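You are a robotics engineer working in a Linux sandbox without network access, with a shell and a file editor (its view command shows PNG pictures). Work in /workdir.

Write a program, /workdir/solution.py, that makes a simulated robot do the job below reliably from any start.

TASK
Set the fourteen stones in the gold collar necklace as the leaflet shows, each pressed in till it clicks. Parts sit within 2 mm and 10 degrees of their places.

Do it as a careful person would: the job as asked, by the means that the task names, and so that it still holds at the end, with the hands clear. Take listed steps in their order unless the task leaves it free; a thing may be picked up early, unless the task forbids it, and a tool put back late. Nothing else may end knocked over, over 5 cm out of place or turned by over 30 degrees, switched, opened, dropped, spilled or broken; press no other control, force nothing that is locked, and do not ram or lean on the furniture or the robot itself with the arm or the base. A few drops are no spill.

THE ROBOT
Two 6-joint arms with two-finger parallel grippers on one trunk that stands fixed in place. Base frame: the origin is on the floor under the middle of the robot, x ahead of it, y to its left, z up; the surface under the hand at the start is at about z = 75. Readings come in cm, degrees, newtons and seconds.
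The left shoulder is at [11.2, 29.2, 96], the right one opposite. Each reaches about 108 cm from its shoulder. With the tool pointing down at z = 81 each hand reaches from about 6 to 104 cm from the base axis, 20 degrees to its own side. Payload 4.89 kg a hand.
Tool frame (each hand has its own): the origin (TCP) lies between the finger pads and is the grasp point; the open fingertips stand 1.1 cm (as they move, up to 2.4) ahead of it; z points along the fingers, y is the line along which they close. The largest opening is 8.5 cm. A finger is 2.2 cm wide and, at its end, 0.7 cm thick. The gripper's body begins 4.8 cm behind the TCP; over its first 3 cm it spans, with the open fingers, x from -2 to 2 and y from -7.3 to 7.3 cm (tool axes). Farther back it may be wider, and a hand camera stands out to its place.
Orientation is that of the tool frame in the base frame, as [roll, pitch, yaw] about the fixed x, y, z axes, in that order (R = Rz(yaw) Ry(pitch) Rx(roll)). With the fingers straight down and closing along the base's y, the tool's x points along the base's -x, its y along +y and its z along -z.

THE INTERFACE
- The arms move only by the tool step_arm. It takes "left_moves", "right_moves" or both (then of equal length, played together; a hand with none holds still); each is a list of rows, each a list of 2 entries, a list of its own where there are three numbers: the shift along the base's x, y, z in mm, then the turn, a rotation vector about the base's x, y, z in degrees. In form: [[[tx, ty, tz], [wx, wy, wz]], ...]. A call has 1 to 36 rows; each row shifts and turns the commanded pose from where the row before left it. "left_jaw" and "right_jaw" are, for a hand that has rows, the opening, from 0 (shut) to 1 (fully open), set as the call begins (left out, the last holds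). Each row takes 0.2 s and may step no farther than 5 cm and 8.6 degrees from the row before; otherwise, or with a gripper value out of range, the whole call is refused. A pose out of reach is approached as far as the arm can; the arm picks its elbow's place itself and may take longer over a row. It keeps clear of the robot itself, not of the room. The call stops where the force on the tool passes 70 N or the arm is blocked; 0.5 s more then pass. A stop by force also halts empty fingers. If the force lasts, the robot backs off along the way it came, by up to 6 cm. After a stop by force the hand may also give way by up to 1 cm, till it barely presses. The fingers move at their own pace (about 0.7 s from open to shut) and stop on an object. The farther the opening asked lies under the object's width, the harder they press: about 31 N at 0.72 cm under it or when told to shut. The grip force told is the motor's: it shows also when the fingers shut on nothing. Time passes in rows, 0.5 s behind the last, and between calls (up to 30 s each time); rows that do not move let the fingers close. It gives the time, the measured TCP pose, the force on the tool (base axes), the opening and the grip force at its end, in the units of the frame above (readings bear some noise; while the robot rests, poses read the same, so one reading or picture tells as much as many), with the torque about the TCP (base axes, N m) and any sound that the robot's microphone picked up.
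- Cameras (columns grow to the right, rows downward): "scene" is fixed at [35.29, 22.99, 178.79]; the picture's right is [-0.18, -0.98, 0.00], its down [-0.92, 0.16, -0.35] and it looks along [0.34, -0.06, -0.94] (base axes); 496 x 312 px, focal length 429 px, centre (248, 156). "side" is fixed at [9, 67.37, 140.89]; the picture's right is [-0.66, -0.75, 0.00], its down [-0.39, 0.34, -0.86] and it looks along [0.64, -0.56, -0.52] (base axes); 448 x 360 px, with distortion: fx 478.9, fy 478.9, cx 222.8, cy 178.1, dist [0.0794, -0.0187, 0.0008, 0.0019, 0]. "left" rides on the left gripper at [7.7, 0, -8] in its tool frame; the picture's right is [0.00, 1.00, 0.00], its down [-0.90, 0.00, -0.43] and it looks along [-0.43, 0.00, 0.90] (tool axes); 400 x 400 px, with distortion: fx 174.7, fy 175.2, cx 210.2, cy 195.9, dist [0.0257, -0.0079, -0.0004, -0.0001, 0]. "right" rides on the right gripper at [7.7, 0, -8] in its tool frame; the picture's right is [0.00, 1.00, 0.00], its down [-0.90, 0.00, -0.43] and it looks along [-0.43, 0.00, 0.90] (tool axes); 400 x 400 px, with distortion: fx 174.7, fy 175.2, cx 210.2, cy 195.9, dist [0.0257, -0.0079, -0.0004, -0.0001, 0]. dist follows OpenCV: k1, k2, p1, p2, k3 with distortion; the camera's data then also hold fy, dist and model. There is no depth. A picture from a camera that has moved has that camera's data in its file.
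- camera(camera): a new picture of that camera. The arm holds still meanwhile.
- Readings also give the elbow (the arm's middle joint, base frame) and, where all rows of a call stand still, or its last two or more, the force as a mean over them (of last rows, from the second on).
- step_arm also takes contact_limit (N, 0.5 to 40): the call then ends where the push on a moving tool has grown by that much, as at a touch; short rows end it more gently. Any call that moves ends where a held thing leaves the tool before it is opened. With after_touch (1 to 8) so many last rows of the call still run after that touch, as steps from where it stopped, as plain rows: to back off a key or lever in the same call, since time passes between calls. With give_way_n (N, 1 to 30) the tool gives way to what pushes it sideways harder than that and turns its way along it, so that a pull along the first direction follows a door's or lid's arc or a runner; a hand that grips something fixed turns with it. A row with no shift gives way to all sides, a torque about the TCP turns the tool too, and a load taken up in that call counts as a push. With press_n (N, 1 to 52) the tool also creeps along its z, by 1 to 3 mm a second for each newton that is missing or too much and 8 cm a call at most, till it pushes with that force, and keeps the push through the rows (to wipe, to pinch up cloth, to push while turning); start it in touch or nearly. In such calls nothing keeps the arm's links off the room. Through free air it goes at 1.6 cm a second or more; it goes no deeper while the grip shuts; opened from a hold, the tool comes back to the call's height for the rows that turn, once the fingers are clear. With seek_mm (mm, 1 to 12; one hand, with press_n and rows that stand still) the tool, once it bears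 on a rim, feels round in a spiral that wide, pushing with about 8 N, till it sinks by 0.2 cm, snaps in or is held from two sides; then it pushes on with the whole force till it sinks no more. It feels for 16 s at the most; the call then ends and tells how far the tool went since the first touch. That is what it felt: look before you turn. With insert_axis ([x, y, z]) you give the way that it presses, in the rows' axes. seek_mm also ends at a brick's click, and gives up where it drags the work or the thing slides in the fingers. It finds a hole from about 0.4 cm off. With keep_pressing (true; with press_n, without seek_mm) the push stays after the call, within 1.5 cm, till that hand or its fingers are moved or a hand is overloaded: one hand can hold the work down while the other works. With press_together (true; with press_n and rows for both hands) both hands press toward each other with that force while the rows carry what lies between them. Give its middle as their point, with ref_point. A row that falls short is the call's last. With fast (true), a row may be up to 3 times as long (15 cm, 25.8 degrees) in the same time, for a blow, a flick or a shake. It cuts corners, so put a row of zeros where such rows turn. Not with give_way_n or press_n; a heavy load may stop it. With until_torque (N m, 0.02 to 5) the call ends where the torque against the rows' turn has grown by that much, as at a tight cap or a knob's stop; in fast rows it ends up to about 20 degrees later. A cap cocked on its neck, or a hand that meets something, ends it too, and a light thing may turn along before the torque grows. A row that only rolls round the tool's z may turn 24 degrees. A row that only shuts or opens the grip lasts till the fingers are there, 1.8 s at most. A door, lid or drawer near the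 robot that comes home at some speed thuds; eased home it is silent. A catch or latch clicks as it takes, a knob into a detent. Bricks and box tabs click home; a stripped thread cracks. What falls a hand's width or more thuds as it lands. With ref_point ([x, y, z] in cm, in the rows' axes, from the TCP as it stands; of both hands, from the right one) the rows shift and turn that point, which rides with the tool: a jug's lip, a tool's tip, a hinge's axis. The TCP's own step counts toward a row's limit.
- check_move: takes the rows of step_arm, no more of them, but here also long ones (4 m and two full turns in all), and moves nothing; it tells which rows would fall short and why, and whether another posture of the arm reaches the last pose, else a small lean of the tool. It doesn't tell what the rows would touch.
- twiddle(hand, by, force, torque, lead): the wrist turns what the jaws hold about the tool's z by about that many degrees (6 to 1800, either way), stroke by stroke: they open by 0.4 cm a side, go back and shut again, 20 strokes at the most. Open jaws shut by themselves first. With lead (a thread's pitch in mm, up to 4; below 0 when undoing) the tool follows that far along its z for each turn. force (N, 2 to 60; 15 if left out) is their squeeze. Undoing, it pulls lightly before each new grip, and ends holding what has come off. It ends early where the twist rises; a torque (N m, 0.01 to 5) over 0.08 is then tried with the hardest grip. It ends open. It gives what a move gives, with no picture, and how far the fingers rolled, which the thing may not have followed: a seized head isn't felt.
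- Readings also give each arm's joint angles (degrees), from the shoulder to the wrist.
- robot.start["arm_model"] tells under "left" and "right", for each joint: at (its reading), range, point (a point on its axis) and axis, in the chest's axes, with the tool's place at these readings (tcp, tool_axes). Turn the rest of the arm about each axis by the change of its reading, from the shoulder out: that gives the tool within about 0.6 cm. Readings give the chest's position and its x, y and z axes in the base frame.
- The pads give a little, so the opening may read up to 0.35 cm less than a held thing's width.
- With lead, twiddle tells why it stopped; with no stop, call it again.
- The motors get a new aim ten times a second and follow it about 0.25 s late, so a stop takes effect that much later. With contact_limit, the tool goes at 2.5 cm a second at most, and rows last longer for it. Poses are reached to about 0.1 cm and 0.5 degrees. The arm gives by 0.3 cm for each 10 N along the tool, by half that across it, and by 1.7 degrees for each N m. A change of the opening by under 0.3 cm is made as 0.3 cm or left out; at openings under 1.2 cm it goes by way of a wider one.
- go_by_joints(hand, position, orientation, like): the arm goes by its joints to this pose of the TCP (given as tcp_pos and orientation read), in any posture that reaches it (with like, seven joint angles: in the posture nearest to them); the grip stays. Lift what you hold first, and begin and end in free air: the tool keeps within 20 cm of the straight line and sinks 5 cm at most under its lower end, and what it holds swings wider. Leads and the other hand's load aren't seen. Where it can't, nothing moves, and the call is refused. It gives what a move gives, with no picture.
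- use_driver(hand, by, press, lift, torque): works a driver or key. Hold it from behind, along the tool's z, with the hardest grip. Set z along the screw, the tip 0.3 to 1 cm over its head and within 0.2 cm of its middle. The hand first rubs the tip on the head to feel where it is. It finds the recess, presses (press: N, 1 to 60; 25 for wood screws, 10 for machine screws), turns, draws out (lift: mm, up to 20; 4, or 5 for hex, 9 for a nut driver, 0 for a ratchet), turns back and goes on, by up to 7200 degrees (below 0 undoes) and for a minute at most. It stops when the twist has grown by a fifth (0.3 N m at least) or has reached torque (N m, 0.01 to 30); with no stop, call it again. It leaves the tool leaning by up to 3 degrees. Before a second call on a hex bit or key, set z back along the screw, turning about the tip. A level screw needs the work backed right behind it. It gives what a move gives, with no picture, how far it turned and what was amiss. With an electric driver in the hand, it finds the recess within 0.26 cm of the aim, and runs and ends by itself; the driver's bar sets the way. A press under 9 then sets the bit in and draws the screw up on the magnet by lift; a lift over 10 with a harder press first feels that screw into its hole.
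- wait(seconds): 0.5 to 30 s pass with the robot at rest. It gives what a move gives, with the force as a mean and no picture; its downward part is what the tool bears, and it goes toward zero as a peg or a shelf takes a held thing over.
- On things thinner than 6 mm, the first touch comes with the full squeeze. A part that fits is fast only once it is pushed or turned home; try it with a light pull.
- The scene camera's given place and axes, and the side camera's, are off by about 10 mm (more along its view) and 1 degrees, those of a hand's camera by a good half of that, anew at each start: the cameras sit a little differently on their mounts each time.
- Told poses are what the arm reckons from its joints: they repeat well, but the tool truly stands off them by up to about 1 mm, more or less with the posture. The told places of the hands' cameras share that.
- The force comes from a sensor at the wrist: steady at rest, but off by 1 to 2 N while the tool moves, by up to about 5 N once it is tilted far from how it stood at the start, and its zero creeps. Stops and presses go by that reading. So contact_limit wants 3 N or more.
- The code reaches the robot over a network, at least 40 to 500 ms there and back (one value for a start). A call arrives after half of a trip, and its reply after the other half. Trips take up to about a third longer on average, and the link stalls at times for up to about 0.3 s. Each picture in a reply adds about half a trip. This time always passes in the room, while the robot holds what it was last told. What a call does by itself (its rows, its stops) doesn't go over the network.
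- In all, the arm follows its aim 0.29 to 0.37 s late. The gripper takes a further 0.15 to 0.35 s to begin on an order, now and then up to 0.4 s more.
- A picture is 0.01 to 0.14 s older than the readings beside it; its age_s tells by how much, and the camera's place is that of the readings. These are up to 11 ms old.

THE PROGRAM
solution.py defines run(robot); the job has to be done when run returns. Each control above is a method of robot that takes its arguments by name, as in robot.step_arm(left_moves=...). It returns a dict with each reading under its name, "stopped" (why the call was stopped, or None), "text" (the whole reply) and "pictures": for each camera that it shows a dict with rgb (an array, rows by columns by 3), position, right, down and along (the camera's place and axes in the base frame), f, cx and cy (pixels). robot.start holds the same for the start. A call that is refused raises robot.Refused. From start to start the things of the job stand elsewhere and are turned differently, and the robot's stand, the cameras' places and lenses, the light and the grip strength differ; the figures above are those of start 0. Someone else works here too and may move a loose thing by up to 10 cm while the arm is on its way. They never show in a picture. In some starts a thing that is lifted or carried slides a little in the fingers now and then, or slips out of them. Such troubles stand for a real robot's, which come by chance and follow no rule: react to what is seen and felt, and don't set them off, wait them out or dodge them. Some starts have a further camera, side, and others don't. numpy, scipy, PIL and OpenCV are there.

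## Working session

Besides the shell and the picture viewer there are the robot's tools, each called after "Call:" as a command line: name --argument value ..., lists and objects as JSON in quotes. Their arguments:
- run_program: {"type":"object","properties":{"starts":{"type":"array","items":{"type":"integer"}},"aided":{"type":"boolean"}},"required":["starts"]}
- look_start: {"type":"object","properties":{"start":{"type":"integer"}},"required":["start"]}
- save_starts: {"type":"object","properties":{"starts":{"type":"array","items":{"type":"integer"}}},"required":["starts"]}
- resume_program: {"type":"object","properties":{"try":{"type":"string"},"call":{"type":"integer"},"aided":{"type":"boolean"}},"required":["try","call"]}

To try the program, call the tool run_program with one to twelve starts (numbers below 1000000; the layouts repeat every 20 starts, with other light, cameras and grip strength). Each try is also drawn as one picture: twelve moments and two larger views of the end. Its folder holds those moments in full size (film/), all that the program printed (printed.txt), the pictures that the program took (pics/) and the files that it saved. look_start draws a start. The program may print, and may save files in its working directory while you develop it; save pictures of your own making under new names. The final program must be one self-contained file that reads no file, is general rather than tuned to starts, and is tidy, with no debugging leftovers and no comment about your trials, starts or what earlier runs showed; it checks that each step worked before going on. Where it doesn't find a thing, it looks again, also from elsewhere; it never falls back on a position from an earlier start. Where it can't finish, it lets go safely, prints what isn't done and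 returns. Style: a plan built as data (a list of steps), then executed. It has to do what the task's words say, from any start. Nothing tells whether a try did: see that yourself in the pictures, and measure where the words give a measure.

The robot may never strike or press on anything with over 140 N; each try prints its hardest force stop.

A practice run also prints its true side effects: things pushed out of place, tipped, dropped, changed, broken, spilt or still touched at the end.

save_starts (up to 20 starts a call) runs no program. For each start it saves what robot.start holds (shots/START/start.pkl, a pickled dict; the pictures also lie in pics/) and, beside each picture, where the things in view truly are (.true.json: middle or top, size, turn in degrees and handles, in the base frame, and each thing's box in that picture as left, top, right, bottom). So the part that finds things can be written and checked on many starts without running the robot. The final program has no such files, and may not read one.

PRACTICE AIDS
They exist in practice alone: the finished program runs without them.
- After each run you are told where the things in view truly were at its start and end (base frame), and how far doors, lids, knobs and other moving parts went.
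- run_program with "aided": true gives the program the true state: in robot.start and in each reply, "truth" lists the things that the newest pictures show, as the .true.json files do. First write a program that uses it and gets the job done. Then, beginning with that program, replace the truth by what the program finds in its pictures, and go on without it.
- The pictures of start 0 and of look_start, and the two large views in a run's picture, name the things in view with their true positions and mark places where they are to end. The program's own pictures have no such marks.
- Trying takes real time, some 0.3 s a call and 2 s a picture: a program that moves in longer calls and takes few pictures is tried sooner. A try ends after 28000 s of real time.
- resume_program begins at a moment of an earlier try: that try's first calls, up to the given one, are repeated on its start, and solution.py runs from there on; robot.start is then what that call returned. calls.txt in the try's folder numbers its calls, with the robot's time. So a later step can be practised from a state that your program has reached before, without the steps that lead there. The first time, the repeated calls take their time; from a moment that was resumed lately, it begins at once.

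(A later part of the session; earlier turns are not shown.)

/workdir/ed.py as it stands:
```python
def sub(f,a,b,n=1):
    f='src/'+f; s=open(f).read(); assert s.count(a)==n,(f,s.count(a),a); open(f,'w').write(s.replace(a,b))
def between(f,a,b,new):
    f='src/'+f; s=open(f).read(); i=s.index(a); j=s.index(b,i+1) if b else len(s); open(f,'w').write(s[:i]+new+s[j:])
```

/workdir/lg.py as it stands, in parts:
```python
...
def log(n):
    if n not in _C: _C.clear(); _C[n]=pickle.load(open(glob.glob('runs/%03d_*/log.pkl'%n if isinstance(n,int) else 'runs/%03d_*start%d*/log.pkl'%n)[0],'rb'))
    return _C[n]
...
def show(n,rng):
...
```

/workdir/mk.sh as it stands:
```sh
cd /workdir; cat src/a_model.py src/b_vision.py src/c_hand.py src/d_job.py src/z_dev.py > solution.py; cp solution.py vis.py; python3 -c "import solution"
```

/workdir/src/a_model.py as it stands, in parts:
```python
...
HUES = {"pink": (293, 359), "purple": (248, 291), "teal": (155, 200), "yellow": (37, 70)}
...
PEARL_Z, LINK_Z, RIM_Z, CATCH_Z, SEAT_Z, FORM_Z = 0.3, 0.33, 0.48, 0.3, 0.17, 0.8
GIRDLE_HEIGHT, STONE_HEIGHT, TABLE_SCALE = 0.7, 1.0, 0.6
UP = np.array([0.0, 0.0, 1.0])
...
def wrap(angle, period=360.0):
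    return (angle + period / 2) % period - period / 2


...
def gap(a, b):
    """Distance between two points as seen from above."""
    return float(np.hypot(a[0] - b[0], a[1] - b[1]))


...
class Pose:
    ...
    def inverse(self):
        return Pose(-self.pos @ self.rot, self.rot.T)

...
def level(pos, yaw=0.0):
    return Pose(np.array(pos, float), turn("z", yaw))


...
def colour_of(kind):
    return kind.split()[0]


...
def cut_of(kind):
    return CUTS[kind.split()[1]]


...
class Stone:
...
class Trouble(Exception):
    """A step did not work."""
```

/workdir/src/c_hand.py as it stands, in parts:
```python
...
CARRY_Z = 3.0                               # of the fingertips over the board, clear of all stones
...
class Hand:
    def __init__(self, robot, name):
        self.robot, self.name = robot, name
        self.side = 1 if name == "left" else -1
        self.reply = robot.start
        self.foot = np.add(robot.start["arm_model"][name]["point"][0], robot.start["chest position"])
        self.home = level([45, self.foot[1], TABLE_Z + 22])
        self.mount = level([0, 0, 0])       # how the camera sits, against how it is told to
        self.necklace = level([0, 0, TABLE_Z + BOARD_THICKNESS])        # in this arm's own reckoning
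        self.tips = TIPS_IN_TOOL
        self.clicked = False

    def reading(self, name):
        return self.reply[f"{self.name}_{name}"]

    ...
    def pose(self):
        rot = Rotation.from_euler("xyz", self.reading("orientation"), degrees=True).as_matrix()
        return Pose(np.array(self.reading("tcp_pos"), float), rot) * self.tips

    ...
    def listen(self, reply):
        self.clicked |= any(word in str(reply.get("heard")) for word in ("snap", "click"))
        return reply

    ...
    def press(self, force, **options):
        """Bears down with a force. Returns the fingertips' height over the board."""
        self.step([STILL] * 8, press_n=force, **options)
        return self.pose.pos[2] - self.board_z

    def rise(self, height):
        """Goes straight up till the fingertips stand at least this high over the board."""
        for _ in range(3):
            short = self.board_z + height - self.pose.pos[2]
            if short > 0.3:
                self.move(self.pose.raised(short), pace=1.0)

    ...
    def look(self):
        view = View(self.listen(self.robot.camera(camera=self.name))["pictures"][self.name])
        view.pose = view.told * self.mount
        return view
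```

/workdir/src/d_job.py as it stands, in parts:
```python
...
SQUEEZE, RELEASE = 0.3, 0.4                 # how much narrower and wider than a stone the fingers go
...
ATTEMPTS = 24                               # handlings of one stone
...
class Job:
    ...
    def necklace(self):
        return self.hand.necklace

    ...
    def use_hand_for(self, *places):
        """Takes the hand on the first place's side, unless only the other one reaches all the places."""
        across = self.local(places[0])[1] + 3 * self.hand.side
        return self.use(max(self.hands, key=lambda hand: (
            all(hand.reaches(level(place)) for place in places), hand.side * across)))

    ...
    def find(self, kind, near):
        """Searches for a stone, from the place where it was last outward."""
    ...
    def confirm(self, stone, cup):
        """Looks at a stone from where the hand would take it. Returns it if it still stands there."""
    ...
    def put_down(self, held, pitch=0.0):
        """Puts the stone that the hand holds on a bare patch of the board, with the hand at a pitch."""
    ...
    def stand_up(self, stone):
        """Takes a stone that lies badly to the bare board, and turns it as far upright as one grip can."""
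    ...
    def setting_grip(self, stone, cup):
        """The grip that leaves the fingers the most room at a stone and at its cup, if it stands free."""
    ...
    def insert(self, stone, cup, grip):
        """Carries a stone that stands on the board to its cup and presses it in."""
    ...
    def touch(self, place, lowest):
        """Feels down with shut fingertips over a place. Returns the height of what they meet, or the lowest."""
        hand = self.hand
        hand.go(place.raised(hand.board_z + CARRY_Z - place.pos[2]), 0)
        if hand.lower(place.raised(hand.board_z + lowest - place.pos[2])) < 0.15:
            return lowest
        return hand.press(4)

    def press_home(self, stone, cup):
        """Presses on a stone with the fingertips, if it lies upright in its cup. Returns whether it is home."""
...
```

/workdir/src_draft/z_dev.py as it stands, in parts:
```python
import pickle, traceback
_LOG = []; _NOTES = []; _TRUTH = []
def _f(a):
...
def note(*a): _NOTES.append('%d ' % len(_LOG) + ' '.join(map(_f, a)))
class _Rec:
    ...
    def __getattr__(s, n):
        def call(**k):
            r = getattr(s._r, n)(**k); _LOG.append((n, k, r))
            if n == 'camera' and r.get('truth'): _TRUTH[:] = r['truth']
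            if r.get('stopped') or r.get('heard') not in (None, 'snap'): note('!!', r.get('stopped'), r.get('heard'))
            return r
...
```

```bash
cd /workdir && sed -n 1,420p src/d_job.py
```

```text
# ---------------------------------------------------------------- gripping

GRIP_Z = 0.3                                # of the fingertips over a stone's foot, so they clear the rim
SQUEEZE, RELEASE = 0.3, 0.4                 # how much narrower and wider than a stone the fingers go
PICK_PITCHES = (-35, -30, -20, -10, 0, 10, 20, 30, 40, 50, 55, 60)
PUT_PITCHES = np.arange(-35.0, 61, 5)
# How bad it is to let a stone go at each tilt: it falls on its foot, stands on its side or stays overturned.
TILT_DRAWBACK = np.array([(0, 0), (40, 0.2), (50, 0.5), (60, 1.5), (80, 1.5), (86, 1), (92, 1), (100, 2.5), (180, 2)])


class Obstacles:
    """Convex solids, each given by its corners."""

    def __init__(self, solids):
        self.solids = [(corners.min(0), corners.max(0), np.unique(ConvexHull(corners).equations.round(6), axis=0))
                       for corners in solids]

    def clearance(self, points, enough):
        """How far each point keeps from all the solids (below 0: inside one), up to what is enough."""
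        least = np.full(points.shape[:-1], float(enough))
        for low, high, faces in self.solids:
            near = np.all((points > low - enough) & (points < high + enough), -1)
            least[near] = np.minimum(least[near], (points[near] @ faces[:, :3].T + faces[:, 3]).max(1))
        return least


@dataclass(eq=False)
class Grip:
    pose: Pose                              # of the hand, in the stone's axes
    width: float
    drawback: float
    put: float = 0.0                        # the stone's yaw in its cup, or the hand's pitch as it puts it down


def finger_points(opening):
    """Points on the ends of both fingers, in the hand's axes."""
    return np.array([(x, side * (opening / 2 + y), z)
                     for x in np.linspace(-PAD_HALF_WIDTH, PAD_HALF_WIDTH, 7) for side in (1, -1)
                     for y, z in ((0, 0), (0.4, 0), (0.75, 0), (0, 0.7), (0.9, 0.7), (1.3, 1.6), (1.9, 2.8))])


def upright_grips(kind):
    """The ways to hold a stone squarely from above."""
    cut = cut_of(kind)
    for yaw in cut.grip_yaws:
        width = np.ptp(cut.corners @ turn("z", yaw)[:, 1])
        for shift in (0.0, -0.45, 0.45):
            pose = level([cut.waist, 0, GRIP_Z], yaw) * level([shift, 0, 0])
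            yield Grip(pose, width, 0.25 * abs(shift) + 0.2 * width)


def pinches(kind):
    """All lines along which pads can close on a stone, as (axes with y along it, width, what each pad meets)."""
    outline = cut_of(kind).outline
    rim = np.vstack([outline, along_outline(outline)[0]])
    skin = np.vstack([at_height(rim, z) for z in np.linspace(0, GIRDLE_HEIGHT, 8)]
                     + [prism(rim * TABLE_SCALE, 0, STONE_HEIGHT)])
    for rot in [turn("z", yaw) for yaw in range(0, 360, 15)] + [turn("x", 90), turn("x", -90)]:
        local = skin @ rot
        a, b = (local[side * local[:, 1] > (side * local[:, 1]).max() - 0.07] for side in (1, -1))
        if max(a[:, 0].min() - b[:, 0].max(), b[:, 0].min() - a[:, 0].max()) < 0.1:
            yield Pose(rot @ (middle_of(a) + middle_of(b)) / 2, rot), np.ptp(local[:, 1]), (a @ rot.T, b @ rot.T)


def pad_cover(patch):
    """The part of a patch of points, given in the hand's axes, that lies well within a pad."""
    depth = np.minimum(PAD_HALF_WIDTH - np.abs(patch[..., 0]), patch[..., 2])
    return np.clip(depth / 0.2, 0, 1).mean(-1)


def put_drawbacks(held, shifts, urge):
    """For each shift of the hand on a stone and each pitch: how bad it is to put the stone down so."""
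    ups = turn("y", PUT_PITCHES[:, None])[:, 2]
    tilts = np.degrees(np.arccos(np.clip(ups @ held.pose.rot[:, 2], -1, 1)))
    lowest = (held.corners @ ups.T).min(0)
    fall = np.maximum(lowest - shifts @ ups.T + PAD_HALF_WIDTH * np.abs(ups[:, 0]) + 0.1, 0)
    top_heavy = np.maximum(ups @ held.centre - lowest - 0.85, 0)
    return urge * np.interp(tilts, *TILT_DRAWBACK.T) + 1.5 * (fall + top_heavy) + 0.004 * np.abs(PUT_PITCHES)


def righting_grips(stone, obstacles, hand, urge):
    """The ways to take a stone however it lies, and to put it down more upright by pitching the hand."""
    shifts = np.array([(x, 0, z) for x in (-0.8, -0.4, -0.2, 0, 0.2, 0.4, 0.8) for z in np.arange(-0.5, 0.5, 0.07)])
    for pinch, width, patches in pinches(stone.kind):
        line = stone.pose * pinch
        roll = np.degrees(np.arcsin(np.clip(line.rot[2, 1], -1, 1)))
        fingers = finger_points(width + 0.6) + shifts[:, None]
        for pitch in PICK_PITCHES:
            pose = Pose(line.pos, turn("z", line.yaw) @ turn("x", roll) @ turn("y", pitch))
            if abs(roll) > 35 or not hand.reaches(pose):
                continue
            held = Stone(stone.kind, pose.inverse() * stone.pose)
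            cover = np.min([pad_cover(held.pose(patch) - shifts[:, None]) for patch in patches], 0)
            clearance = obstacles.clearance(pose(fingers), 0.25).min(1)
            taking = (3 * np.maximum(0.45 - cover, 0) + 15 * np.maximum(0.15 - cover, 0) - clearance
                      + 6 * np.maximum(0.1 - clearance, 0) + 0.004 * abs(pitch) + 0.012 * abs(roll))
            drawbacks = taking[:, None] + put_drawbacks(held, shifts, urge)
            i, j = np.unravel_index(drawbacks.argmin(), drawbacks.shape)
            yield Grip(held.pose.inverse() * level(shifts[i]), width, drawbacks[i, j], PUT_PITCHES[j])


# ---------------------------------------------------------------- the job

ATTEMPTS = 24                               # handlings of one stone
GOOD_FIT, POOR_FIT = 0.75, 1.1
# Views as the hand's (height, yaw, pitch) over the necklace, and as its (yaw, pitch) round a stone.
NECKLACE_VIEWS = [(10, 0, 0), (3, 60, 0), (3, 0, 22), (3, -60, 0), (3, 0, -12), (6, 30, 10), (6, -30, 10), (14, 0, 8)]
STONE_VIEWS = [(-100, 10), (-45, -10), (0, 20), (45, -10), (100, 10), (70, 0), (0, -15), (-70, 0), (0, -30)]
LOOKOUTS = [(x, y, 0) for x in (-7, 3, -22) for y in (0, 10, -10, 20, -20, 32, -32)]


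class Job:
    def __init__(self, robot):
        self.robot = robot
        self.hands = [Hand(robot, "left"), Hand(robot, "right")]
        self.hand = self.hands[0]           # the one at work; the other keeps out of its way
        self.cups = [Cup(kind, on_row(row, angle)) for step in LEAFLET for kind, row, angle in step]
        self.loose = []                     # the stones that wait their turn, as last seen
        self.variety = np.random.default_rng(0)     # keeps a second try from being the same as the first

    def plan(self):
        """The steps as (what is done, the method that does it, its arguments)."""
        steps = [("find the necklace", self.find_necklace, ())]
        for hand in self.hands:
            steps += [(f"true the {hand.name} hand's camera", self.true_camera, (hand,)),
                      (f"true the {hand.name} hand's height", self.true_height, (hand,)),
                      (f"look over the stones on the {hand.name}", self.survey, (hand,))]
        steps += [("count the stones", self.count_stones, ())]
        steps += [(f"set the {cup}", self.set_stone, (cup,)) for cup in self.cups]
        return steps + [("look the necklace over", self.inspect, ())]

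    # ---- what is known of the work

    @property
    def necklace(self):
        return self.hand.necklace

    def local(self, points):
        return self.necklace.inverse()(points)

    def frame(self):
        """The frame's cups, its pearls, and one slab for all its links."""
        links = np.vstack([circle(24) * NECK_RING] + [cup.place[:2] for cup in self.cups])
        solids = [cup.corners for cup in self.cups] + [prism(circle(8) * 0.25, -0.25, 0.25) + p for p in PEARLS]
        return [self.necklace(solid) for solid in solids + [prism(links, -1, LINK_Z)]]

    def stones(self, colours=HUES):
        return ([self.necklace(cup.seated) for cup in self.cups if cup.done and colour_of(cup.kind) in colours]
                + [stone.corners for stone in self.loose if colour_of(stone.kind) in colours])

    def ground(self):
        return [self.necklace(solid) for solid in GROUND]

    def obstacles(self):
        return Obstacles(self.frame() + self.stones() + self.ground())

    def lookalikes(self, colour):
        """The known things that have a colour. Gold and pale wood pass for yellow."""
        others = [cup.corners for cup in self.cups] + BOARD_EDGING if colour == "yellow" else []
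        return self.stones([colour]) + [self.necklace(solid) for solid in others]

    def elbow_room(self, places):
        """How far the board is bare round each place, up to 4 cm."""
        places = at_height(places[:, :2], self.hand.board_z)
        room = Obstacles(self.frame() + self.stones()).clearance(places, 4)
        return np.minimum(room, -outside(BOARD, self.local(places)[:, :2]))

    def use(self, hand):
        for other in self.hands:
            if other is not hand:
                other.withdraw()
        self.hand = hand
        return hand

    def use_hand_for(self, *places):
        """Takes the hand on the first place's side, unless only the other one reaches all the places."""
        across = self.local(places[0])[1] + 3 * self.hand.side
        return self.use(max(self.hands, key=lambda hand: (
            all(hand.reaches(level(place)) for place in places), hand.side * across)))

    # ---- looking

    def wide_views(self):
        yield from map(View, self.robot.start["pictures"].values())
        for hand in self.hands:
            hand.withdraw()
        for camera in self.robot.start["pictures"]:
            yield View(self.robot.camera(camera=camera)["pictures"][camera])
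        for hand in self.hands:
            for across in (25, 0):
                self.use(hand).go(level([55, across * hand.side, TABLE_Z + 22]))
                yield hand.look()

    def find_necklace(self):
        for view in self.wide_views():
            score, pose = spot_necklace(view, self.cups, self.hand.board_z)
            if score > 0.55:
                for hand in self.hands:
                    hand.necklace = pose
                return
        raise Trouble("it shows in no camera")

    def necklace_views(self):
        hand = self.hand
        for height, yaw, pitch in NECKLACE_VIEWS:
            pose = level(hand.necklace(MIDDLE), yaw) * Pose(np.array([4.0, 0, height]), turn("y", pitch))
            if hand.reaches(pose) and hand.go(pose):
                yield hand.look()

    def true_camera(self, hand):
        """Finds how the hand's camera sits, and the necklace exactly, from the pearls between the cups."""
        self.use(hand)
        sightings = []
        for view in self.necklace_views():
            found, pixels = match_pearls(view, hand.necklace, *((2, 8) if sightings else (5, 12)), 0.12)
            if len(found) >= 7:
                sightings.append((view, found, pixels))
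                hand.mount, hand.necklace, error = fit_mount(sightings, hand.necklace)
            if len(sightings) == 5:
                break
        note("cal", [len(s[1]) for s in sightings], hand.mount.pos, hand.necklace, error)
        if len(sightings) < 3 or error > 0.6:
            raise Trouble("the pearls do not show well enough")

    def true_height(self, hand):
        """Finds how far the fingertips truly stand out, by a light touch on the neck form."""
        hand.go(level(hand.necklace([-2, 0, FORM_Z + 0.4])), 0)
        hand.press(5)
        error = hand.press(4) - FORM_Z + 0.04
        hand.rise(CARRY_Z)
        note("form", error)
        if abs(error) > 0.6:
            raise Trouble("the neck form is not felt where it is seen")
        hand.tips = hand.tips.raised(error)

    def track_necklace(self, view, shift=1.0, twist=6, least=4):
        """Follows the frame, which lies loose. Returns whether the view showed enough of its pearls."""
        found, pixels = match_pearls(view, self.necklace, shift, twist, 0.03)
        if len(found) < least:
            return False
        pose, agreeing = fit_necklace(view, self.necklace, found, pixels)
        if agreeing >= least:
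            self.hand.necklace = pose.raised(self.hand.board_z - pose.pos[2])
        return agreeing >= least

    def look_down_on(self, place):
        """A view from as nearly above a place as the hand gets."""
        hand = self.use_hand_for(place)
        poses = [Pose(np.array([place[0] + ahead, place[1], hand.board_z + 4]), turn("y", pitch))
                 for ahead in range(5, -30, -3) for pitch in (12, 0)]
        hand.go(next(filter(hand.reaches, poses), hand.home), FULL_OPENING)
        view = hand.look()
        self.track_necklace(view, least=7)
        return view

    def take_stock(self, view, colours=HUES):
        """Notes the stones that a view shows standing on the bare board."""
        frame = Obstacles(self.frame())
        for colour in colours:
            for stone in stones_in(view, colour, self.hand.board_z):
                known = [other for other in self.loose if gap(other.centre, stone.centre) < 1.2]
                bare = frame.clearance(stone.corners, 1).min() > 0 > outside(BOARD, self.local(stone.centre)[:2])
                if bare and stone.misfit < min([GOOD_FIT] + [other.misfit + 0.05 for other in known]):
                    self.loose = [other for other in self.loose if other not in known] + [stone]

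    def survey(self, hand):
        self.take_stock(self.look_down_on(hand.necklace([-7, 18 * hand.side, 0])))
        note("survey", len(self.loose), [s.misfit for s in self.loose])

    def count_stones(self):
        """Searches for the stones not yet seen. One that stays missing is searched for again in its turn."""
        for kind in KINDS:
            for _ in range(sum(cup.kind == kind for cup in self.cups) - sum(s.kind == kind for s in self.loose)):
                balance = sum(np.sign(self.local(stone.centre)[1]) for stone in self.loose)
                with suppress(Trouble):
                    self.loose.append(self.find(kind, self.necklace([-4, -15 if balance > 0 else 15, 0])))

    def examine(self, colour, place):
        """Looks at a place from several sides. Returns the stone of a colour that lies there, if any."""
        hand, views = self.hand, []
        swing = self.variety.uniform(-15, 15)
        over = [place[0], place[1], max(place[2] + 2.5, hand.board_z + CARRY_Z)]
        for yaw, pitch in STONE_VIEWS:
            pose = level(over, yaw + swing) * Pose(np.array([1.0, 0, 0]), turn("y", pitch))
            if len(views) < 5 and hand.reaches(pose) and hand.go(pose, FULL_OPENING):
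                views.append(hand.look())
                self.track_necklace(views[-1], least=7)
        views = [view.without(self.lookalikes(colour)) for view in views]
        for reach in (1.8, 1.0):
            sightings = sightings_near(place, colour, views, reach)
            if len(sightings) < 3:
                note("EXAMINE few", place, len(views), len(sightings))
                return None
            place = crossing(sightings)
        stone = fit_anyhow(colour, sightings)
        other = stone.overturned()
        if stone.pose.tilt > 1:
            other = retrace(other, [view for view, _ in sightings], ANYHOW)
        note("EXAMINE", len(sightings), stone, other.pose, other.misfit, "board", hand.board_z)
        return min(stone, other, key=self.unlikelihood)

    def unlikelihood(self, stone):
        """Outlines hardly tell which face is up, but a stone neither floats nor sinks into the ground."""
        sunk = -Obstacles(self.ground()).clearance(stone.corners, 0).min()
        propped = Obstacles(self.frame()).clearance(at_height(stone.corners[:, :2], self.hand.board_z), 1).min() < 0
        return stone.misfit + sunk + (-0.2 if propped else 0.5) * stone.centre[2]

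    def patches(self, view, colour, near):
        """The places of what may be an unknown stone of a colour, the most likely first."""
        view, found = view.without(self.lookalikes(colour)), []
        turns = Rotation.random(600, 0).as_matrix()
        for outline in outlines(view, colour, self.hand.board_z):
            place = view.on_plane(middle_of(outline), self.hand.board_z + 0.6)[0]
            on_board = outside(BOARD, self.local(place)[:2]) < 0.3
            if not on_board:
                place = view.on_plane(middle_of(outline), place[2] - BOARD_THICKNESS)[0]
            if gap(place, view.pose.pos) < SIGHT and self.local(place)[0] < BOARD[:, 0].max() + 3:
                misfit = min(fit_stone(kind, place, [(view, outline)], turns, [1, 1, 0.2, 60, 60, 60]).misfit
                             for kind in kinds_of(colour))
                if misfit < 0.5 or (on_board and (colour != "yellow" or misfit < GOOD_FIT)):
                    found.append((misfit + 0.03 * gap(place, near) - on_board, place))
        return [place for _, place in sorted(found, key=lambda patch: patch[0])]

    def feel_in_cups(self, kind, near, reach):
        """Feels for a stone in the open cups round a place, where a yellow one does not show against the gold."""
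        for cup in sorted(self.cups, key=lambda cup: gap(self.necklace(cup.place), near)):
            if not cup.done and gap(self.necklace(cup.place), near) < reach:
                hand = self.use_hand_for(self.necklace(cup.place))
                middle = hand.necklace * level(cup.place + [cut_of(cup.kind).waist, 0, 0.4])
                height = self.touch(middle, 0.8)
                hand.rise(CARRY_Z)
                note("FEEL", str(cup), height)
                if height > 1.0:
                    return Stone(kind, middle)
        return None

    def find(self, kind, near):
        """Searches for a stone, from the place where it was last outward."""
        colour = colour_of(kind)
        near = np.r_[near[:2], self.hand.board_z]
        note("FIND", kind, near)
        for limit, reach in ((GOOD_FIT, 5), (POOR_FIT, 40)):
            examined = []
            for lookout in [near] + sorted(self.necklace(LOOKOUTS), key=lambda place: gap(place, near)):
                view = self.look_down_on(lookout)
                self.take_stock(view, set(HUES) - {colour})
                for place in self.patches(view, colour, near):
                    if all(gap(place, other) > 1 for other in examined):
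                        examined.append(place)
                        stone = self.examine(colour, place)
                        if stone and stone.misfit < limit:
                            if stone.kind == kind:
                                return stone
                            self.loose.append(stone)
                if lookout is near and colour == "yellow" and (stone := self.feel_in_cups(kind, near, reach)):
                    return stone
            self.loose = [stone for stone in self.loose if colour_of(stone.kind) != colour or stone.kind == kind]
        raise Trouble(f"no {kind} stone is to be found")

    def confirm(self, stone, cup):
        """Looks at a stone from where the hand would take it. Returns it if it still stands there."""
        hand = self.use_hand_for(stone.centre, self.necklace(cup.place))
        grip = self.setting_grip(stone, cup)
        if not grip or not hand.go((stone.pose * grip.pose).raised(CARRY_Z - GRIP_Z), 4.0):
            return None
        view = hand.look()
        for seen in stones_in(view, colour_of(stone.kind), hand.board_z):
            if seen.kind == stone.kind and seen.misfit < GOOD_FIT and gap(seen.centre, stone.centre) < 0.4:
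                self.take_stock(view)
                note("stone", seen, seen.centre - stone.centre)
                return seen
        return None

    def inspect(self):
        unseen = list(self.cups)
        for view in self.necklace_views():
            for cup in list(unseen):
                pixel = view.project(self.necklace(cup.place + STONE_HEIGHT * UP))
                if view.shows(pixel) and sample(view.mask(colour_of(cup.kind)), pixel + 3 * circle(8)[None]).any():
                    unseen.remove(cup)
            if not unseen:
                return
        raise Trouble("not seen in its cup: " + ", ".join(map(str, unseen)))

    # ---- handling

    def take(self, stone, grip):
        """Closes the fingers on a stone and lifts it. Returns whether it came along."""
        hand, pose, obstacles = self.hand, stone.pose * grip.pose, self.obstacles()
        opening = max(grip.width + np.array([1.0, 0.8, 0.6]),
                      key=lambda wide: round(obstacles.clearance(pose(finger_points(wide)), 0.15).min(), 2))
        line = pose.rot[:, 1]
        if hand.go(Pose(pose.pos + 1.2 * (UP - line * line[2]), pose.rot), opening):
            above = hand.lower(pose)
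            if abs(above) > 0.07 and not hand.reply["stopped"]:
                hand.lower(hand.pose.raised(-0.7 * above))
            if hand.pose.pos[2] < pose.pos[2] + 0.3:
                hand.grip(grip.width - SQUEEZE)
                if not hand.holds:
                    hand.grip(grip.width - 3 * SQUEEZE)
            note("take", pose, hand.pose.pos - pose.pos, grip.width, opening, hand.reading("width"), hand.reading("gripper_force"), hand.reading("ft_force"))
        hand.rise(CARRY_Z)
        return hand.holds

    def put_down(self, held, pitch=0.0):
        """Puts the stone that the hand holds on a bare patch of the board, with the hand at a pitch."""
        hand = self.hand
        places = self.necklace([(x, y * hand.side, 0) for x in np.arange(-11, 3, 0.5) for y in np.arange(10, 22, 0.5)])
        merits = self.elbow_room(places) - 0.04 * np.linalg.norm(places - hand.pose.pos, axis=1)
        lean = turn("y", pitch)
        height = max(0.03 - (held.corners @ lean[2]).min(), PAD_HALF_WIDTH * abs(lean[2, 0]) + 0.1)
        centred = Pose(np.r_[-(lean @ held.centre)[:2], height], lean)
        yaws = hand.pose.yaw + np.array(sorted(range(-180, 180, 10), key=abs))
        poses = (level(place, yaw) * centred for place in places[np.argsort(-merits)] for yaw in yaws)
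        pose = next(filter(hand.reaches, poses), None)
        if pose is None:
            raise Trouble("there is no room to put the stone down")
        if hand.go(pose.raised(CARRY_Z - height)) and hand.move(pose.raised(0.7), pace=1.0):
```

```bash
cd /workdir && sed -n '421,$p' src/d_job.py
```

```text
            hand.lower(pose)
        elif hand.holds:
            raise Trouble("the hand is held up on its way")
        note("PUT", pose, hand.pose.pos - pose.pos, hand.holds, hand.reading("ft_force"))
        hand.grip(hand.reading("width") + 2 * RELEASE)
        hand.rise(CARRY_Z + 1)

    def stand_up(self, stone):
        """Takes a stone that lies badly to the bare board, and turns it as far upright as one grip can."""
        urge = 1.5 if self.elbow_room(stone.centre[None])[0] > 2 else 0.4
        grip = min(righting_grips(stone, self.obstacles(), self.hand, urge), default=None,
                   key=lambda grip: grip.drawback + self.variety.uniform(0, 0.1))
        if grip is None:
            raise Trouble("the stone lies out of reach")
        held = Stone(stone.kind, grip.pose.inverse())
        note("STAND UP", stone, urge, grip.drawback, "put", grip.put, (Pose(UP, turn("y", grip.put)) * held.pose).tilt)
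        if self.take(stone, grip):
            self.put_down(held, grip.put)

    def setting_grip(self, stone, cup):
        """The grip that leaves the fingers the most room at a stone and at its cup, if it stands free."""
        hand = self.hand
        if stone.pose.tilt > 1 or abs(stone.pose.pos[2] - hand.board_z) > 0.2:
            return None
        at_stone, at_cup = Obstacles(self.frame() + self.stones()), Obstacles(self.stones() + [self.necklace(FORM)])
        choices = []
        for grip in upright_grips(stone.kind):
            pick = stone.pose * grip.pose
            room = at_stone.clearance(pick(finger_points(grip.width + 0.8)), 0.35).min()
            for yaw in range(0, 360, cut_of(cup.kind).period) if room > 0 and hand.reaches(pick) else ():
                seat = self.necklace * level(cup.place + SEAT_Z * UP, yaw) * grip.pose
                spare = at_cup.clearance(seat(finger_points(grip.width + RELEASE)), 0.35).min()
                blind = max(gap(seat([-4, 0, 0]), self.necklace(MIDDLE)) - 7, 0)
                drawback = grip.drawback - room - spare + 0.001 * (abs(pick.yaw) + abs(seat.yaw)) + 0.02 * blind
                if spare > -0.05 and hand.reaches(seat):
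                    choices.append(Grip(grip.pose, grip.width, drawback, yaw))
        return min(choices, key=lambda grip: grip.drawback, default=None)

    def hover_over(self, seat, colour):
        """A pose near a seat at which the held stone shows against no thing of its own colour."""
        hand, lookalikes = self.hand, Obstacles(self.lookalikes(colour))
        seat = seat.raised(hand.board_z + CARRY_Z - seat.pos[2])
        poses = [seat * level([x, y, 0]) for x in (0, 1, 2, 3) for y in (0, -1.5, 1.5, -3, 3)]
        return max(poses, key=lambda pose: (
            hand.reaches(pose), lookalikes.clearance(pose([[2, 0, -2.6]]), 2.0)[0] - 0.15 * gap(pose.pos, seat.pos)))

    def insert(self, stone, cup, grip):
        """Carries a stone that stands on the board to its cup and presses it in."""
        hand, held = self.hand, Stone(stone.kind, grip.pose.inverse())

        def seat(height):
            return self.necklace * level(cup.place + height * UP, grip.put) * held.pose.inverse()
        if not self.take(Stone(stone.kind, stone.pose.raised(hand.board_z - stone.pose.pos[2])), grip):
            return
        hand.go(self.hover_over(seat(0), colour_of(stone.kind)))
        if not hand.holds:
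            return
        view = hand.look()
        seen = fit_held(view, Stone(stone.kind, hand.pose * held.pose))
        slide = (hand.pose.inverse() * seen.pose).pos - held.pose.pos
        note("held", slide, hand.reading("width"), seen, "hand", hand.pose)
        if np.linalg.norm(slide) < 0.35 and seen.misfit < POOR_FIT and abs(hand.reading("width") - grip.width) < 0.1:
            held.pose = Pose(held.pose.pos + slide, held.pose.rot)
        elif cup.regrips < 2:
            cup.regrips += 1
            return self.put_down(held)
        if not (self.track_necklace(view) or any(self.track_necklace(v, 4, 30, 7) for v in self.necklace_views())):
            raise Trouble("the necklace no longer shows")
        note("necklace", self.necklace)
        if hand.go(seat(RIM_Z + 0.9)):
            height = CATCH_Z - 0.15 + hand.lower(seat(CATCH_Z - 0.15))
            note("down", hand.pose.pos - seat(0).pos, hand.reading("ft_force"))
            if hand.holds and height < RIM_Z + 0.25:
                return self.press_in(cup, on_rim=height > CATCH_Z + 0.1)
        hand.rise(CARRY_Z)
        if hand.holds:
            self.put_down(held)

    def press_in(self, cup, on_rim):
        """Presses the held stone into its cup and lets it go; where that is not enough, the fingertips press."""
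        hand = self.hand
        width = hand.grip(0)
        if on_rim:
            hand.press(24, seek_mm=3)
            note("SEEK", hand.pose, hand.clicked)
        for force in (24, 32):
            if not hand.clicked:
                hand.press(force)
                note("press", force, hand.pose.pos[2] - hand.board_z, hand.reading("ft_force"), hand.clicked)
        hand.press(2)
        hand.grip(width + RELEASE)
        hand.rise(CARRY_Z)
        if not hand.clicked:
            self.press_home(Stone(cup.kind, self.necklace * level(cup.place + CATCH_Z * UP)), cup)

    def touch(self, place, lowest):
        """Feels down with shut fingertips over a place. Returns the height of what they meet, or the lowest."""
        hand = self.hand
        hand.go(place.raised(hand.board_z + CARRY_Z - place.pos[2]), 0)
        if hand.lower(place.raised(hand.board_z + lowest - place.pos[2])) < 0.15:
            return lowest
        return hand.press(4)

    def press_home(self, stone, cup):
        """Presses on a stone with the fingertips, if it lies upright in its cup. Returns whether it is home."""
        hand, cut = self.hand, cut_of(cup.kind)
        lie = self.necklace.inverse() * stone.pose
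        if gap(lie.pos, cup.place) > 0.35 or lie.tilt > 15 or abs(wrap(lie.yaw, cut.period)) > 15:
            return False
        top = self.touch(self.necklace * level(cup.place + [cut.waist / 2, 0, 0]), 0.9)
        if lie.pos[2] + 0.85 * STONE_HEIGHT < top < CATCH_Z + STONE_HEIGHT + 0.13:
            for force in (35, 50):
                if not hand.clicked:
                    hand.press(force)
            hand.clicked |= max(lie.pos[2] - 0.04, top - STONE_HEIGHT) < (SEAT_Z + CATCH_Z) / 2
        note("PRESS HOME", lie, top, hand.clicked)
        hand.rise(CARRY_Z)
        return hand.clicked

    def set_stone(self, cup):
        place = self.necklace(cup.place)
        stone = min((stone for stone in self.loose if stone.kind == cup.kind), default=None,
                    key=lambda stone: gap(stone.centre, place))
        if stone:
            self.loose.remove(stone)
            place, stone = stone.centre, self.confirm(stone, cup)
        for _ in range(ATTEMPTS):
            stone = stone or self.find(cup.kind, place)
            self.loose = [other for other in self.loose if gap(other.centre, stone.centre) > 1]
            self.hand.clicked = False
            if grip := self.setting_grip(stone, cup):
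                self.insert(stone, cup, grip)
            elif not self.press_home(stone, cup):
                self.stand_up(stone)
            if self.hand.clicked:
                cup.done = True
                return
            place, stone = self.hand.pose.pos, None
        raise Trouble("it does not go in")

    def stand_back(self):
        """Leaves nothing in the fingers and takes both hands away from the work."""
        hand = self.hand
        if hand.holds:
            hand.lower(hand.pose.raised(hand.board_z + GRIP_Z - hand.pose.pos[2]))
            hand.grip(hand.reading("width") + RELEASE)
        for hand in self.hands:
            hand.withdraw()


def run(robot):
    job = Job(robot)
    steps = job.plan()
    for number, (name, action, arguments) in enumerate(steps):
        note("==", name)
        try:
            action(*arguments)
        except (Trouble, robot.Refused) as trouble:
            print(f"Could not {name}: {trouble}.")
            print("Not done:", "; ".join(step[0] for step in steps[number:]))
            break
    else:
        print("All fourteen stones are set.")
    job.stand_back()
```

```bash
cd /workdir && cat lg.py && ls runs && grep -n "pop" runs/009*/notes.txt | head
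```

```text
from vis import *
import pickle,glob
np.set_printoptions(precision=2,suppress=True,linewidth=170)
_C={}
def log(n):
    if n not in _C: _C.clear(); _C[n]=pickle.load(open(glob.glob('runs/%03d_*/log.pkl'%n if isinstance(n,int) else 'runs/%03d_*start%d*/log.pkl'%n)[0],'rb'))
    return _C[n]
def pic(n,i): return list(log(n)[1][i-1][2]['pictures'].values())[0]
def sheet(ims,out,cols):
    ims=list(ims)
    while len(ims)%cols: ims.append(ims[0]*0)
    cv2.imwrite(out,np.vstack([np.hstack(ims[i:i+cols]) for i in range(0,len(ims),cols)])[...,::-1])
def tile(n,i,sc=1.5,crop=(0,0,400,300)):
    m=cv2.resize(np.ascontiguousarray(pic(n,i)['rgb'][crop[1]:crop[3],crop[0]:crop[2]][::-1,::-1]),None,fx=sc,fy=sc,interpolation=cv2.INTER_CUBIC)
    cv2.putText(m,f'{n}:{i}',(3,14),0,.5,(0,255,0),1); return m
def crop(v,s,o=None,txt='',sc=5,half=28):
    P=hull(v.project(s.corners)); m=middle_of(P).astype(int)-half
    im=cv2.warpAffine(v.rgb,np.array([[sc,0,-sc*m[0]],[0,sc,-sc*m[1]]],float),(2*half*sc,)*2,flags=cv2.INTER_CUBIC).clip(0,255).astype(np.uint8)
    cv2.polylines(im,[((P-m)*sc*16).astype(np.int32)],True,(255,255,255),1,cv2.LINE_AA,4)
    if o is not None:
        for q in (o-m)*sc: cv2.circle(im,tuple(q.round().astype(int)),1,(0,255,0),-1)
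    cv2.putText(im,txt,(2,12),0,.45,(255,255,255)); return im
def calibrated(n):
    """all hand views of a log with mounts fitted: list of (index, hand, view, truth, reply before)"""
    st,L=log(n); cups=[Cup(k,on_row(r,a)) for s in LEAFLET for k,r,a in s]
    pose=spot_necklace(View(st['pictures']['scene']),cups,77.6)
    pose=max((spot_necklace(View(p),cups,77.6) for p in st['pictures'].values()),key=lambda h:h[0])[1]
    out=[]; N={}
    for h in ('left','right'):
        V=[(i+1,View(r['pictures'][h]),r) for i,(nm,k,r) in enumerate(L) if nm=='camera' and k['camera']==h]
        S=[]; neck=pose; mount=level([0,0,0])
        for i,v,r in V[:5]:
            v.pose=v.told*mount
            f,p=match_pearls(v,neck,*((1.5,6,.12) if S else (5,12,.12)))
            if len(f)>=7: S.append((v,f,p)); mount,neck,e=fit_mount(S,neck)
        N[h]=(mount,neck)
        for i,v,r in V: v.pose=v.told*mount; out.append((i,h,v,r.get('truth') or []))
    return sorted(out,key=lambda x:x[0]),N
def show(n,rng):
    st,L=log(n)
    for i in rng:
        nm,k,r=L[i-1]
        if nm!='step_arm': print(i,nm); continue
        h='left' if 'left_moves' in k else 'right'
        rows=np.array(k[h+'_moves'])
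        print(i,h[0],len(rows),rows.sum(0)[0]/10,{a[-8:]:round(b,2) for a,b in k.items() if 'moves' not in a},r[h+'_tcp_pos'],r[h+'_orientation'],r[h+'_ft_force'],r[h+'_width'],r[h+'_gripper_force'],(r['stopped'] or '')[30:60],r.get('heard'))
002_start0
003_start0
004_start0
005_start0
006_start1
007_start2
007_start3
007_start4
007_start5
008_start10
008_start3
008_start6
008_start7
008_start8
008_start9
009_start10
009_start3
009_start4
009_start9
runs/009_start10/notes.txt:76:194 !! None pop
runs/009_start9/notes.txt:91:195 !! None pop
```

```bash
cd /workdir && cat > t12.py <<'E'
from lg import *
show((9,10),range(189,199))
print(log((9,10))[1][193][2]['text'][:900])
show((9,9),range(190,199))
import collections
for s in (3,4,9,10):
    st,L=log((9,s))
    print(s,collections.Counter(str(r.get('heard')) for n,k,r in L))
    out=[]
    for i,(n,k,r) in enumerate(L):
        if k.get('press_n')==2:
            h='left' if 'left_moves' in k else 'right'
            p=L[i-1][2]
            out.append('%.0f>%.0f(%.2f)'%(p[h+'_ft_force'][2],r[h+'_ft_force'][2],r[h+'_tcp_pos'][2]-p[h+'_tcp_pos'][2]))
    print(' '.join(out))
E
OMP_NUM_THREADS=1 python3 t12.py
```

```text
189 camera
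190 r 3 [-0.02  0.3  -1.34] {} [58.3, -13.83, 81.74] [180.0, -0.1, 89.6] [0.8, -0.6, -0.1] 1.6 20.8  None
191 r 6 [-0.03 -0.01 -1.24] {'ct_limit': 7} [58.27, -13.85, 80.57] [179.6, 0.2, 90.1] [0.5, -0.7, 1.6] 1.6 20.9  None
192 r 6 [0. 0. 0.] {'ight_jaw': 0.0} [58.3, -13.84, 80.57] [179.9, 0.5, 90.1] [0.6, -0.6, 2.5] 1.6 36.0  None
193 r 8 [0. 0. 0.] {'press_n': 24} [58.3, -13.87, 80.47] [179.8, 0.3, 90.1] [-3.0, -5.1, 24.0] 1.6 35.0  snap
194 r 8 [0. 0. 0.] {'press_n': 2} [58.28, -13.85, 80.49] [179.9, 0.4, 90.1] [0.9, -0.7, 0.4] 1.6 36.5  pop
195 r 6 [0. 0. 0.] {'ight_jaw': 0.24} [58.28, -13.85, 80.5] [179.9, 0.4, 90.1] [1.0, -0.8, 0.1] 1.98 0.0  snap
196 r 5 [0.   0.   2.55] {} [58.27, -13.85, 82.98] [179.9, 0.4, 90.1] [0.4, -0.5, -0.7] 1.98 0.1  None
197 r 16 [  6.83 -14.36   0.07] {'ight_jaw': 0.47} [65.11, -28.24, 82.99] [179.7, -0.1, -170.0] [0.2, -0.5, -0.6] 4.0 0.0  None
198 camera
time: 384.9
left_tcp_pos: [45.01, 41.94, 99.55]
left_orientation: [179.9, 0.0, 180.0]
left_ft_force: [-0.2, -0.3, -0.7]
left_mean force: [-0.15, -0.21, -0.59]
left_torque: [0.04, -0.04, 0.01]
left_width: 8.51
left_gripper_force: 0.1
left_joint angles: [-19.9, -13.8, 0.0, 124.0, 110.2, 90.1, -19.9]
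left_elbow: [-3.3, 37.91, 137.29]
right_tcp_pos: [58.28, -13.85, 80.49]
right_orientation: [179.9, 0.4, 90.1]
right_ft_force: [0.9, -0.7, 0.4]
right_mean force: [1.16, -1.52, 4.13]
right_torque: [0.09, 0.11, 0.02]
right_width: 1.6
right_gripper_force: 36.5
right_joint angles: [15.4, 29.3, 0.0, 107.0, 136.3, 90.4, 105.4]
right_elbow: [25.91, -35.79, 133.1]
right joints allow a turn about the tool's z of: [70.0, -280.0]
chest position: [0.02, -0.03, 95.99]
chest axes: [[1.0, 0.0, 0.0], [0.0, 1.0, 0.0], [0.0, 0.0, 1.0]]
heard: pop
190 camera
191 l 3 [ 0.07 -0.07 -1.26] {} [51.2, 2.92, 81.78] [179.8, 0.3, 180.0] [-0.6, 0.0, 0.8] 1.87 18.6  None
192 l 6 [-0.    0.01 -1.27] {'ct_limit': 7} [51.2, 2.9, 80.65] [179.8, -0.3, -180.0] [-0.6, 0.0, 1.4] 1.87 17.8 the force on the tool changed  None
193 l 6 [0. 0. 0.] {'left_jaw': 0.0} [51.2, 2.9, 80.66] [179.8, -0.3, -180.0] [-0.4, 0.2, 1.3] 1.87 30.8  None
194 l 8 [0. 0. 0.] {'press_n': 24} [51.25, 2.94, 80.47] [179.8, -0.1, 179.9] [-6.4, 4.2, 25.1] 1.87 30.7  snap
195 l 8 [0. 0. 0.] {'press_n': 2} [51.26, 2.93, 80.48] [179.8, -0.2, -180.0] [-0.4, 0.3, 3.3] 1.87 30.6  pop
196 l 6 [0. 0. 0.] {'left_jaw': 0.27} [51.25, 2.94, 80.4] [179.8, -0.2, -180.0] [-0.7, 0.2, 1.2] 2.31 0.1  snap
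197 l 5 [0.   0.   2.66] {} [51.24, 2.95, 83.1] [179.8, -0.2, -180.0] [-0.1, 0.3, 0.1] 2.31 0.0  None
198 l 10 [ 8.46 20.97 -0.03] {'left_jaw': 0.47} [59.66, 23.94, 83.11] [-179.8, 0.0, -140.7] [-0.7, -0.1, 0.8] 4.01 0.0  None
3 Counter({'None': 287, 'snap': 14})
24>3(0.00) 24>0(0.00) 26>2(0.00) 26>3(0.01) 25>3(0.00) 22>1(0.00) 23>3(0.01) 23>1(0.01) 22>2(0.01) 22>2(0.00) 1>2(0.00) 25>2(0.00) 23>1(0.00) 23>3(0.00)
4 Counter({'None': 248, 'snap': 14})
22>1(0.00) 25>3(0.00) 24>2(0.00) 24>2(0.00) 26>0(0.00) 24>2(0.00) 24>2(0.00) 23>0(0.01) 23>0(0.01) 23>3(0.00) 25>3(0.01) 22>3(0.01) 25>2(0.00) 32>3(0.03)
9 Counter({'None': 246, 'snap': 15, 'pop': 1})
23>1(0.00) 23>0(0.01) 24>1(0.00) 23>4(0.00) 30>1(0.01) 24>1(0.01) 23>3(0.00) 24>3(0.01) 22>3(0.00) 25>3(0.01) 23>1(0.00) 23>4(0.00) 24>3(0.01) 24>3(0.00)
10 Counter({'None': 332, 'snap': 15, 'pop': 1})
24>3(0.00) 1>-0(0.00) 32>1(0.02) 25>1(0.01) 24>3(0.00) 24>0(0.02) 24>3(0.01) 23>3(0.00) 22>0(0.00) 24>2(0.00) 24>1(0.00) 26>3(0.00) 24>3(0.00) 23>0(0.01)
```

```bash
cd /workdir && cp -r src src_009 && cat > e1.py <<'E'
from ed import *
sub('c_hand.py','''        self.clicked = False
''','''        self.clicks = 0                     # stones heard to snap in, less those heard to pop out again
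''')
sub('c_hand.py','''        self.clicked |= any(word in str(reply.get("heard")) for word in ("snap", "click"))
''','''        heard = str(reply.get("heard"))
        self.clicks += heard.count("snap") + heard.count("click") - heard.count("pop")
''')
sub('d_job.py','''        return steps + [("look the necklace over", self.inspect, ())]
''','''        return steps + [("make sure that all stones are home", self.press_over, ()),
                        ("look the necklace over", self.inspect, ())]
''')
sub('d_job.py','''        """Carries a stone that stands on the board to its cup and presses it in."""
''','''        """Carries a stone that stands on the board to its cup and presses it in. Returns whether it is home."""
''')
sub('d_job.py','''stone.pose.pos[2])), grip):
            return
''','''stone.pose.pos[2])), grip):
            return False
''')
sub('d_job.py','''        if not hand.holds:
            return
        view = hand.look()''','''        if not hand.holds:
            return False
        view = hand.look()''')
sub('d_job.py','''np.linalg.norm(slide) < 0.35''','''np.linalg.norm(slide) < 0.45''')
sub('d_job.py','''            return self.put_down(held)
''','''            self.put_down(held)
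            return False
''')
between('d_job.py','''        hand.rise(CARRY_Z)
        if hand.holds:
            self.put_down(held)

    def press_in''','''    def touch''','''        hand.rise(CARRY_Z)
        if hand.holds:
            self.put_down(held)
        return False

    def press_in(self, cup, on_rim):
        """Presses the held stone into its cup and lets it go; where that is not enough, the fingertips press."""
        hand, clicks = self.hand, self.hand.clicks
        width = hand.grip(0)
        if on_rim:
            hand.press(24, seek_mm=3)
            note("SEEK", hand.pose, hand.clicks - clicks)
        for force in (24, 32):
            if hand.clicks <= clicks:
                hand.press(force)
                note("press", force, hand.pose.pos[2] - hand.board_z, hand.reading("ft_force"), hand.clicks - clicks)
        hand.press(4)
        hand.grip(width + RELEASE)
        hand.rise(CARRY_Z)
        return hand.clicks > clicks or self.press_home(self.stone_in(cup), cup)

''')
between('d_job.py','''    def press_home''','''    def stand_back''','''    def press_home(self, stone, cup):
        """Presses on a stone with the fingertips, if it lies upright in its cup. Returns whether it is home."""
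        hand, clicks, cut = self.hand, self.hand.clicks, cut_of(cup.kind)
        lie = self.necklace.inverse() * stone.pose
        if gap(lie.pos, cup.place) > 0.35 or lie.tilt > 15 or abs(wrap(lie.yaw, cut.period)) > 15:
            return False
        top = self.touch(self.necklace * level(cup.place + [cut.waist / 2, 0, 0]), 0.9)
        felt = lie.pos[2] + 0.85 * STONE_HEIGHT < top < CATCH_Z + STONE_HEIGHT + 0.13
        for force in (35, 50):
            if felt and hand.clicks <= clicks:
                hand.press(force)
        note("PRESS HOME", lie, top, hand.clicks - clicks)
        hand.rise(CARRY_Z)
        sunk = max(lie.pos[2] - 0.04, top - STONE_HEIGHT) < (SEAT_Z + CATCH_Z) / 2
        return hand.clicks > clicks or (felt and sunk)

    def set_stone(self, cup):
        place = self.necklace(cup.place)
        stone = min((stone for stone in self.loose if stone.kind == cup.kind), default=None,
                    key=lambda stone: gap(stone.centre, place))
        if stone:
            self.loose.remove(stone)
            place, stone = stone.centre, self.confirm(stone, cup)
        for _ in range(ATTEMPTS):
            stone = stone or self.find(cup.kind, place)
            self.loose = [other for other in self.loose if gap(other.centre, stone.centre) > 1]
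            grip = self.setting_grip(stone, cup)
            cup.done = self.insert(stone, cup, grip) if grip else self.press_home(stone, cup)
            if cup.done:
                return
            if not grip:
                self.stand_up(stone)
            place, stone = self.hand.pose.pos, None
        raise Trouble("it does not go in")

    def press_over(self):
        """Presses the stones once more, for as long as fewer clicks were heard than there are stones."""
        for cup in self.cups:
            if sum(hand.clicks for hand in self.hands) < len(self.cups) + DEV_EXTRA:
                self.use_hand_for(self.necklace(cup.place))
                if not self.press_home(self.stone_in(cup), cup):
                    raise Trouble(f"the {cup} does not sit right")

''')
sub('d_job.py','''    def stones(self, colours=HUES):''','''    def stone_in(self, cup):
        return Stone(cup.kind, self.necklace * level(cup.place + SEAT_Z * UP))

    def stones(self, colours=HUES):''')
sub('d_job.py','''        return ([self.necklace(cup.seated) for cup in self.cups if cup.done and colour_of(cup.kind) in colours]
                + [stone.corners for stone in self.loose if colour_of(stone.kind) in colours])
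''','''        stones = [self.stone_in(cup) for cup in self.cups if cup.done] + self.loose
        return [stone.corners for stone in stones if colour_of(stone.kind) in colours]
''')
sub('a_model.py','''    @property
    def seated(self):
        return cut_of(self.kind).corners + self.place + SEAT_Z * UP

''','')
sub('z_dev.py','''if r.get('stopped') or r.get''','''if (r.get('stopped') and 'force on the tool changed' not in r['stopped']) or r.get''')
sub('z_dev.py','''_LOG = [];''','''DEV_EXTRA = 1
_LOG = [];''')
E
python3 e1.py && sh mk.sh && grep -n "clicked\|\.seated" solution.py
```

```text
36:# Heights over the board. A stone's foot rests at CATCH_Z in its cup, and at SEAT_Z once it has clicked.
```

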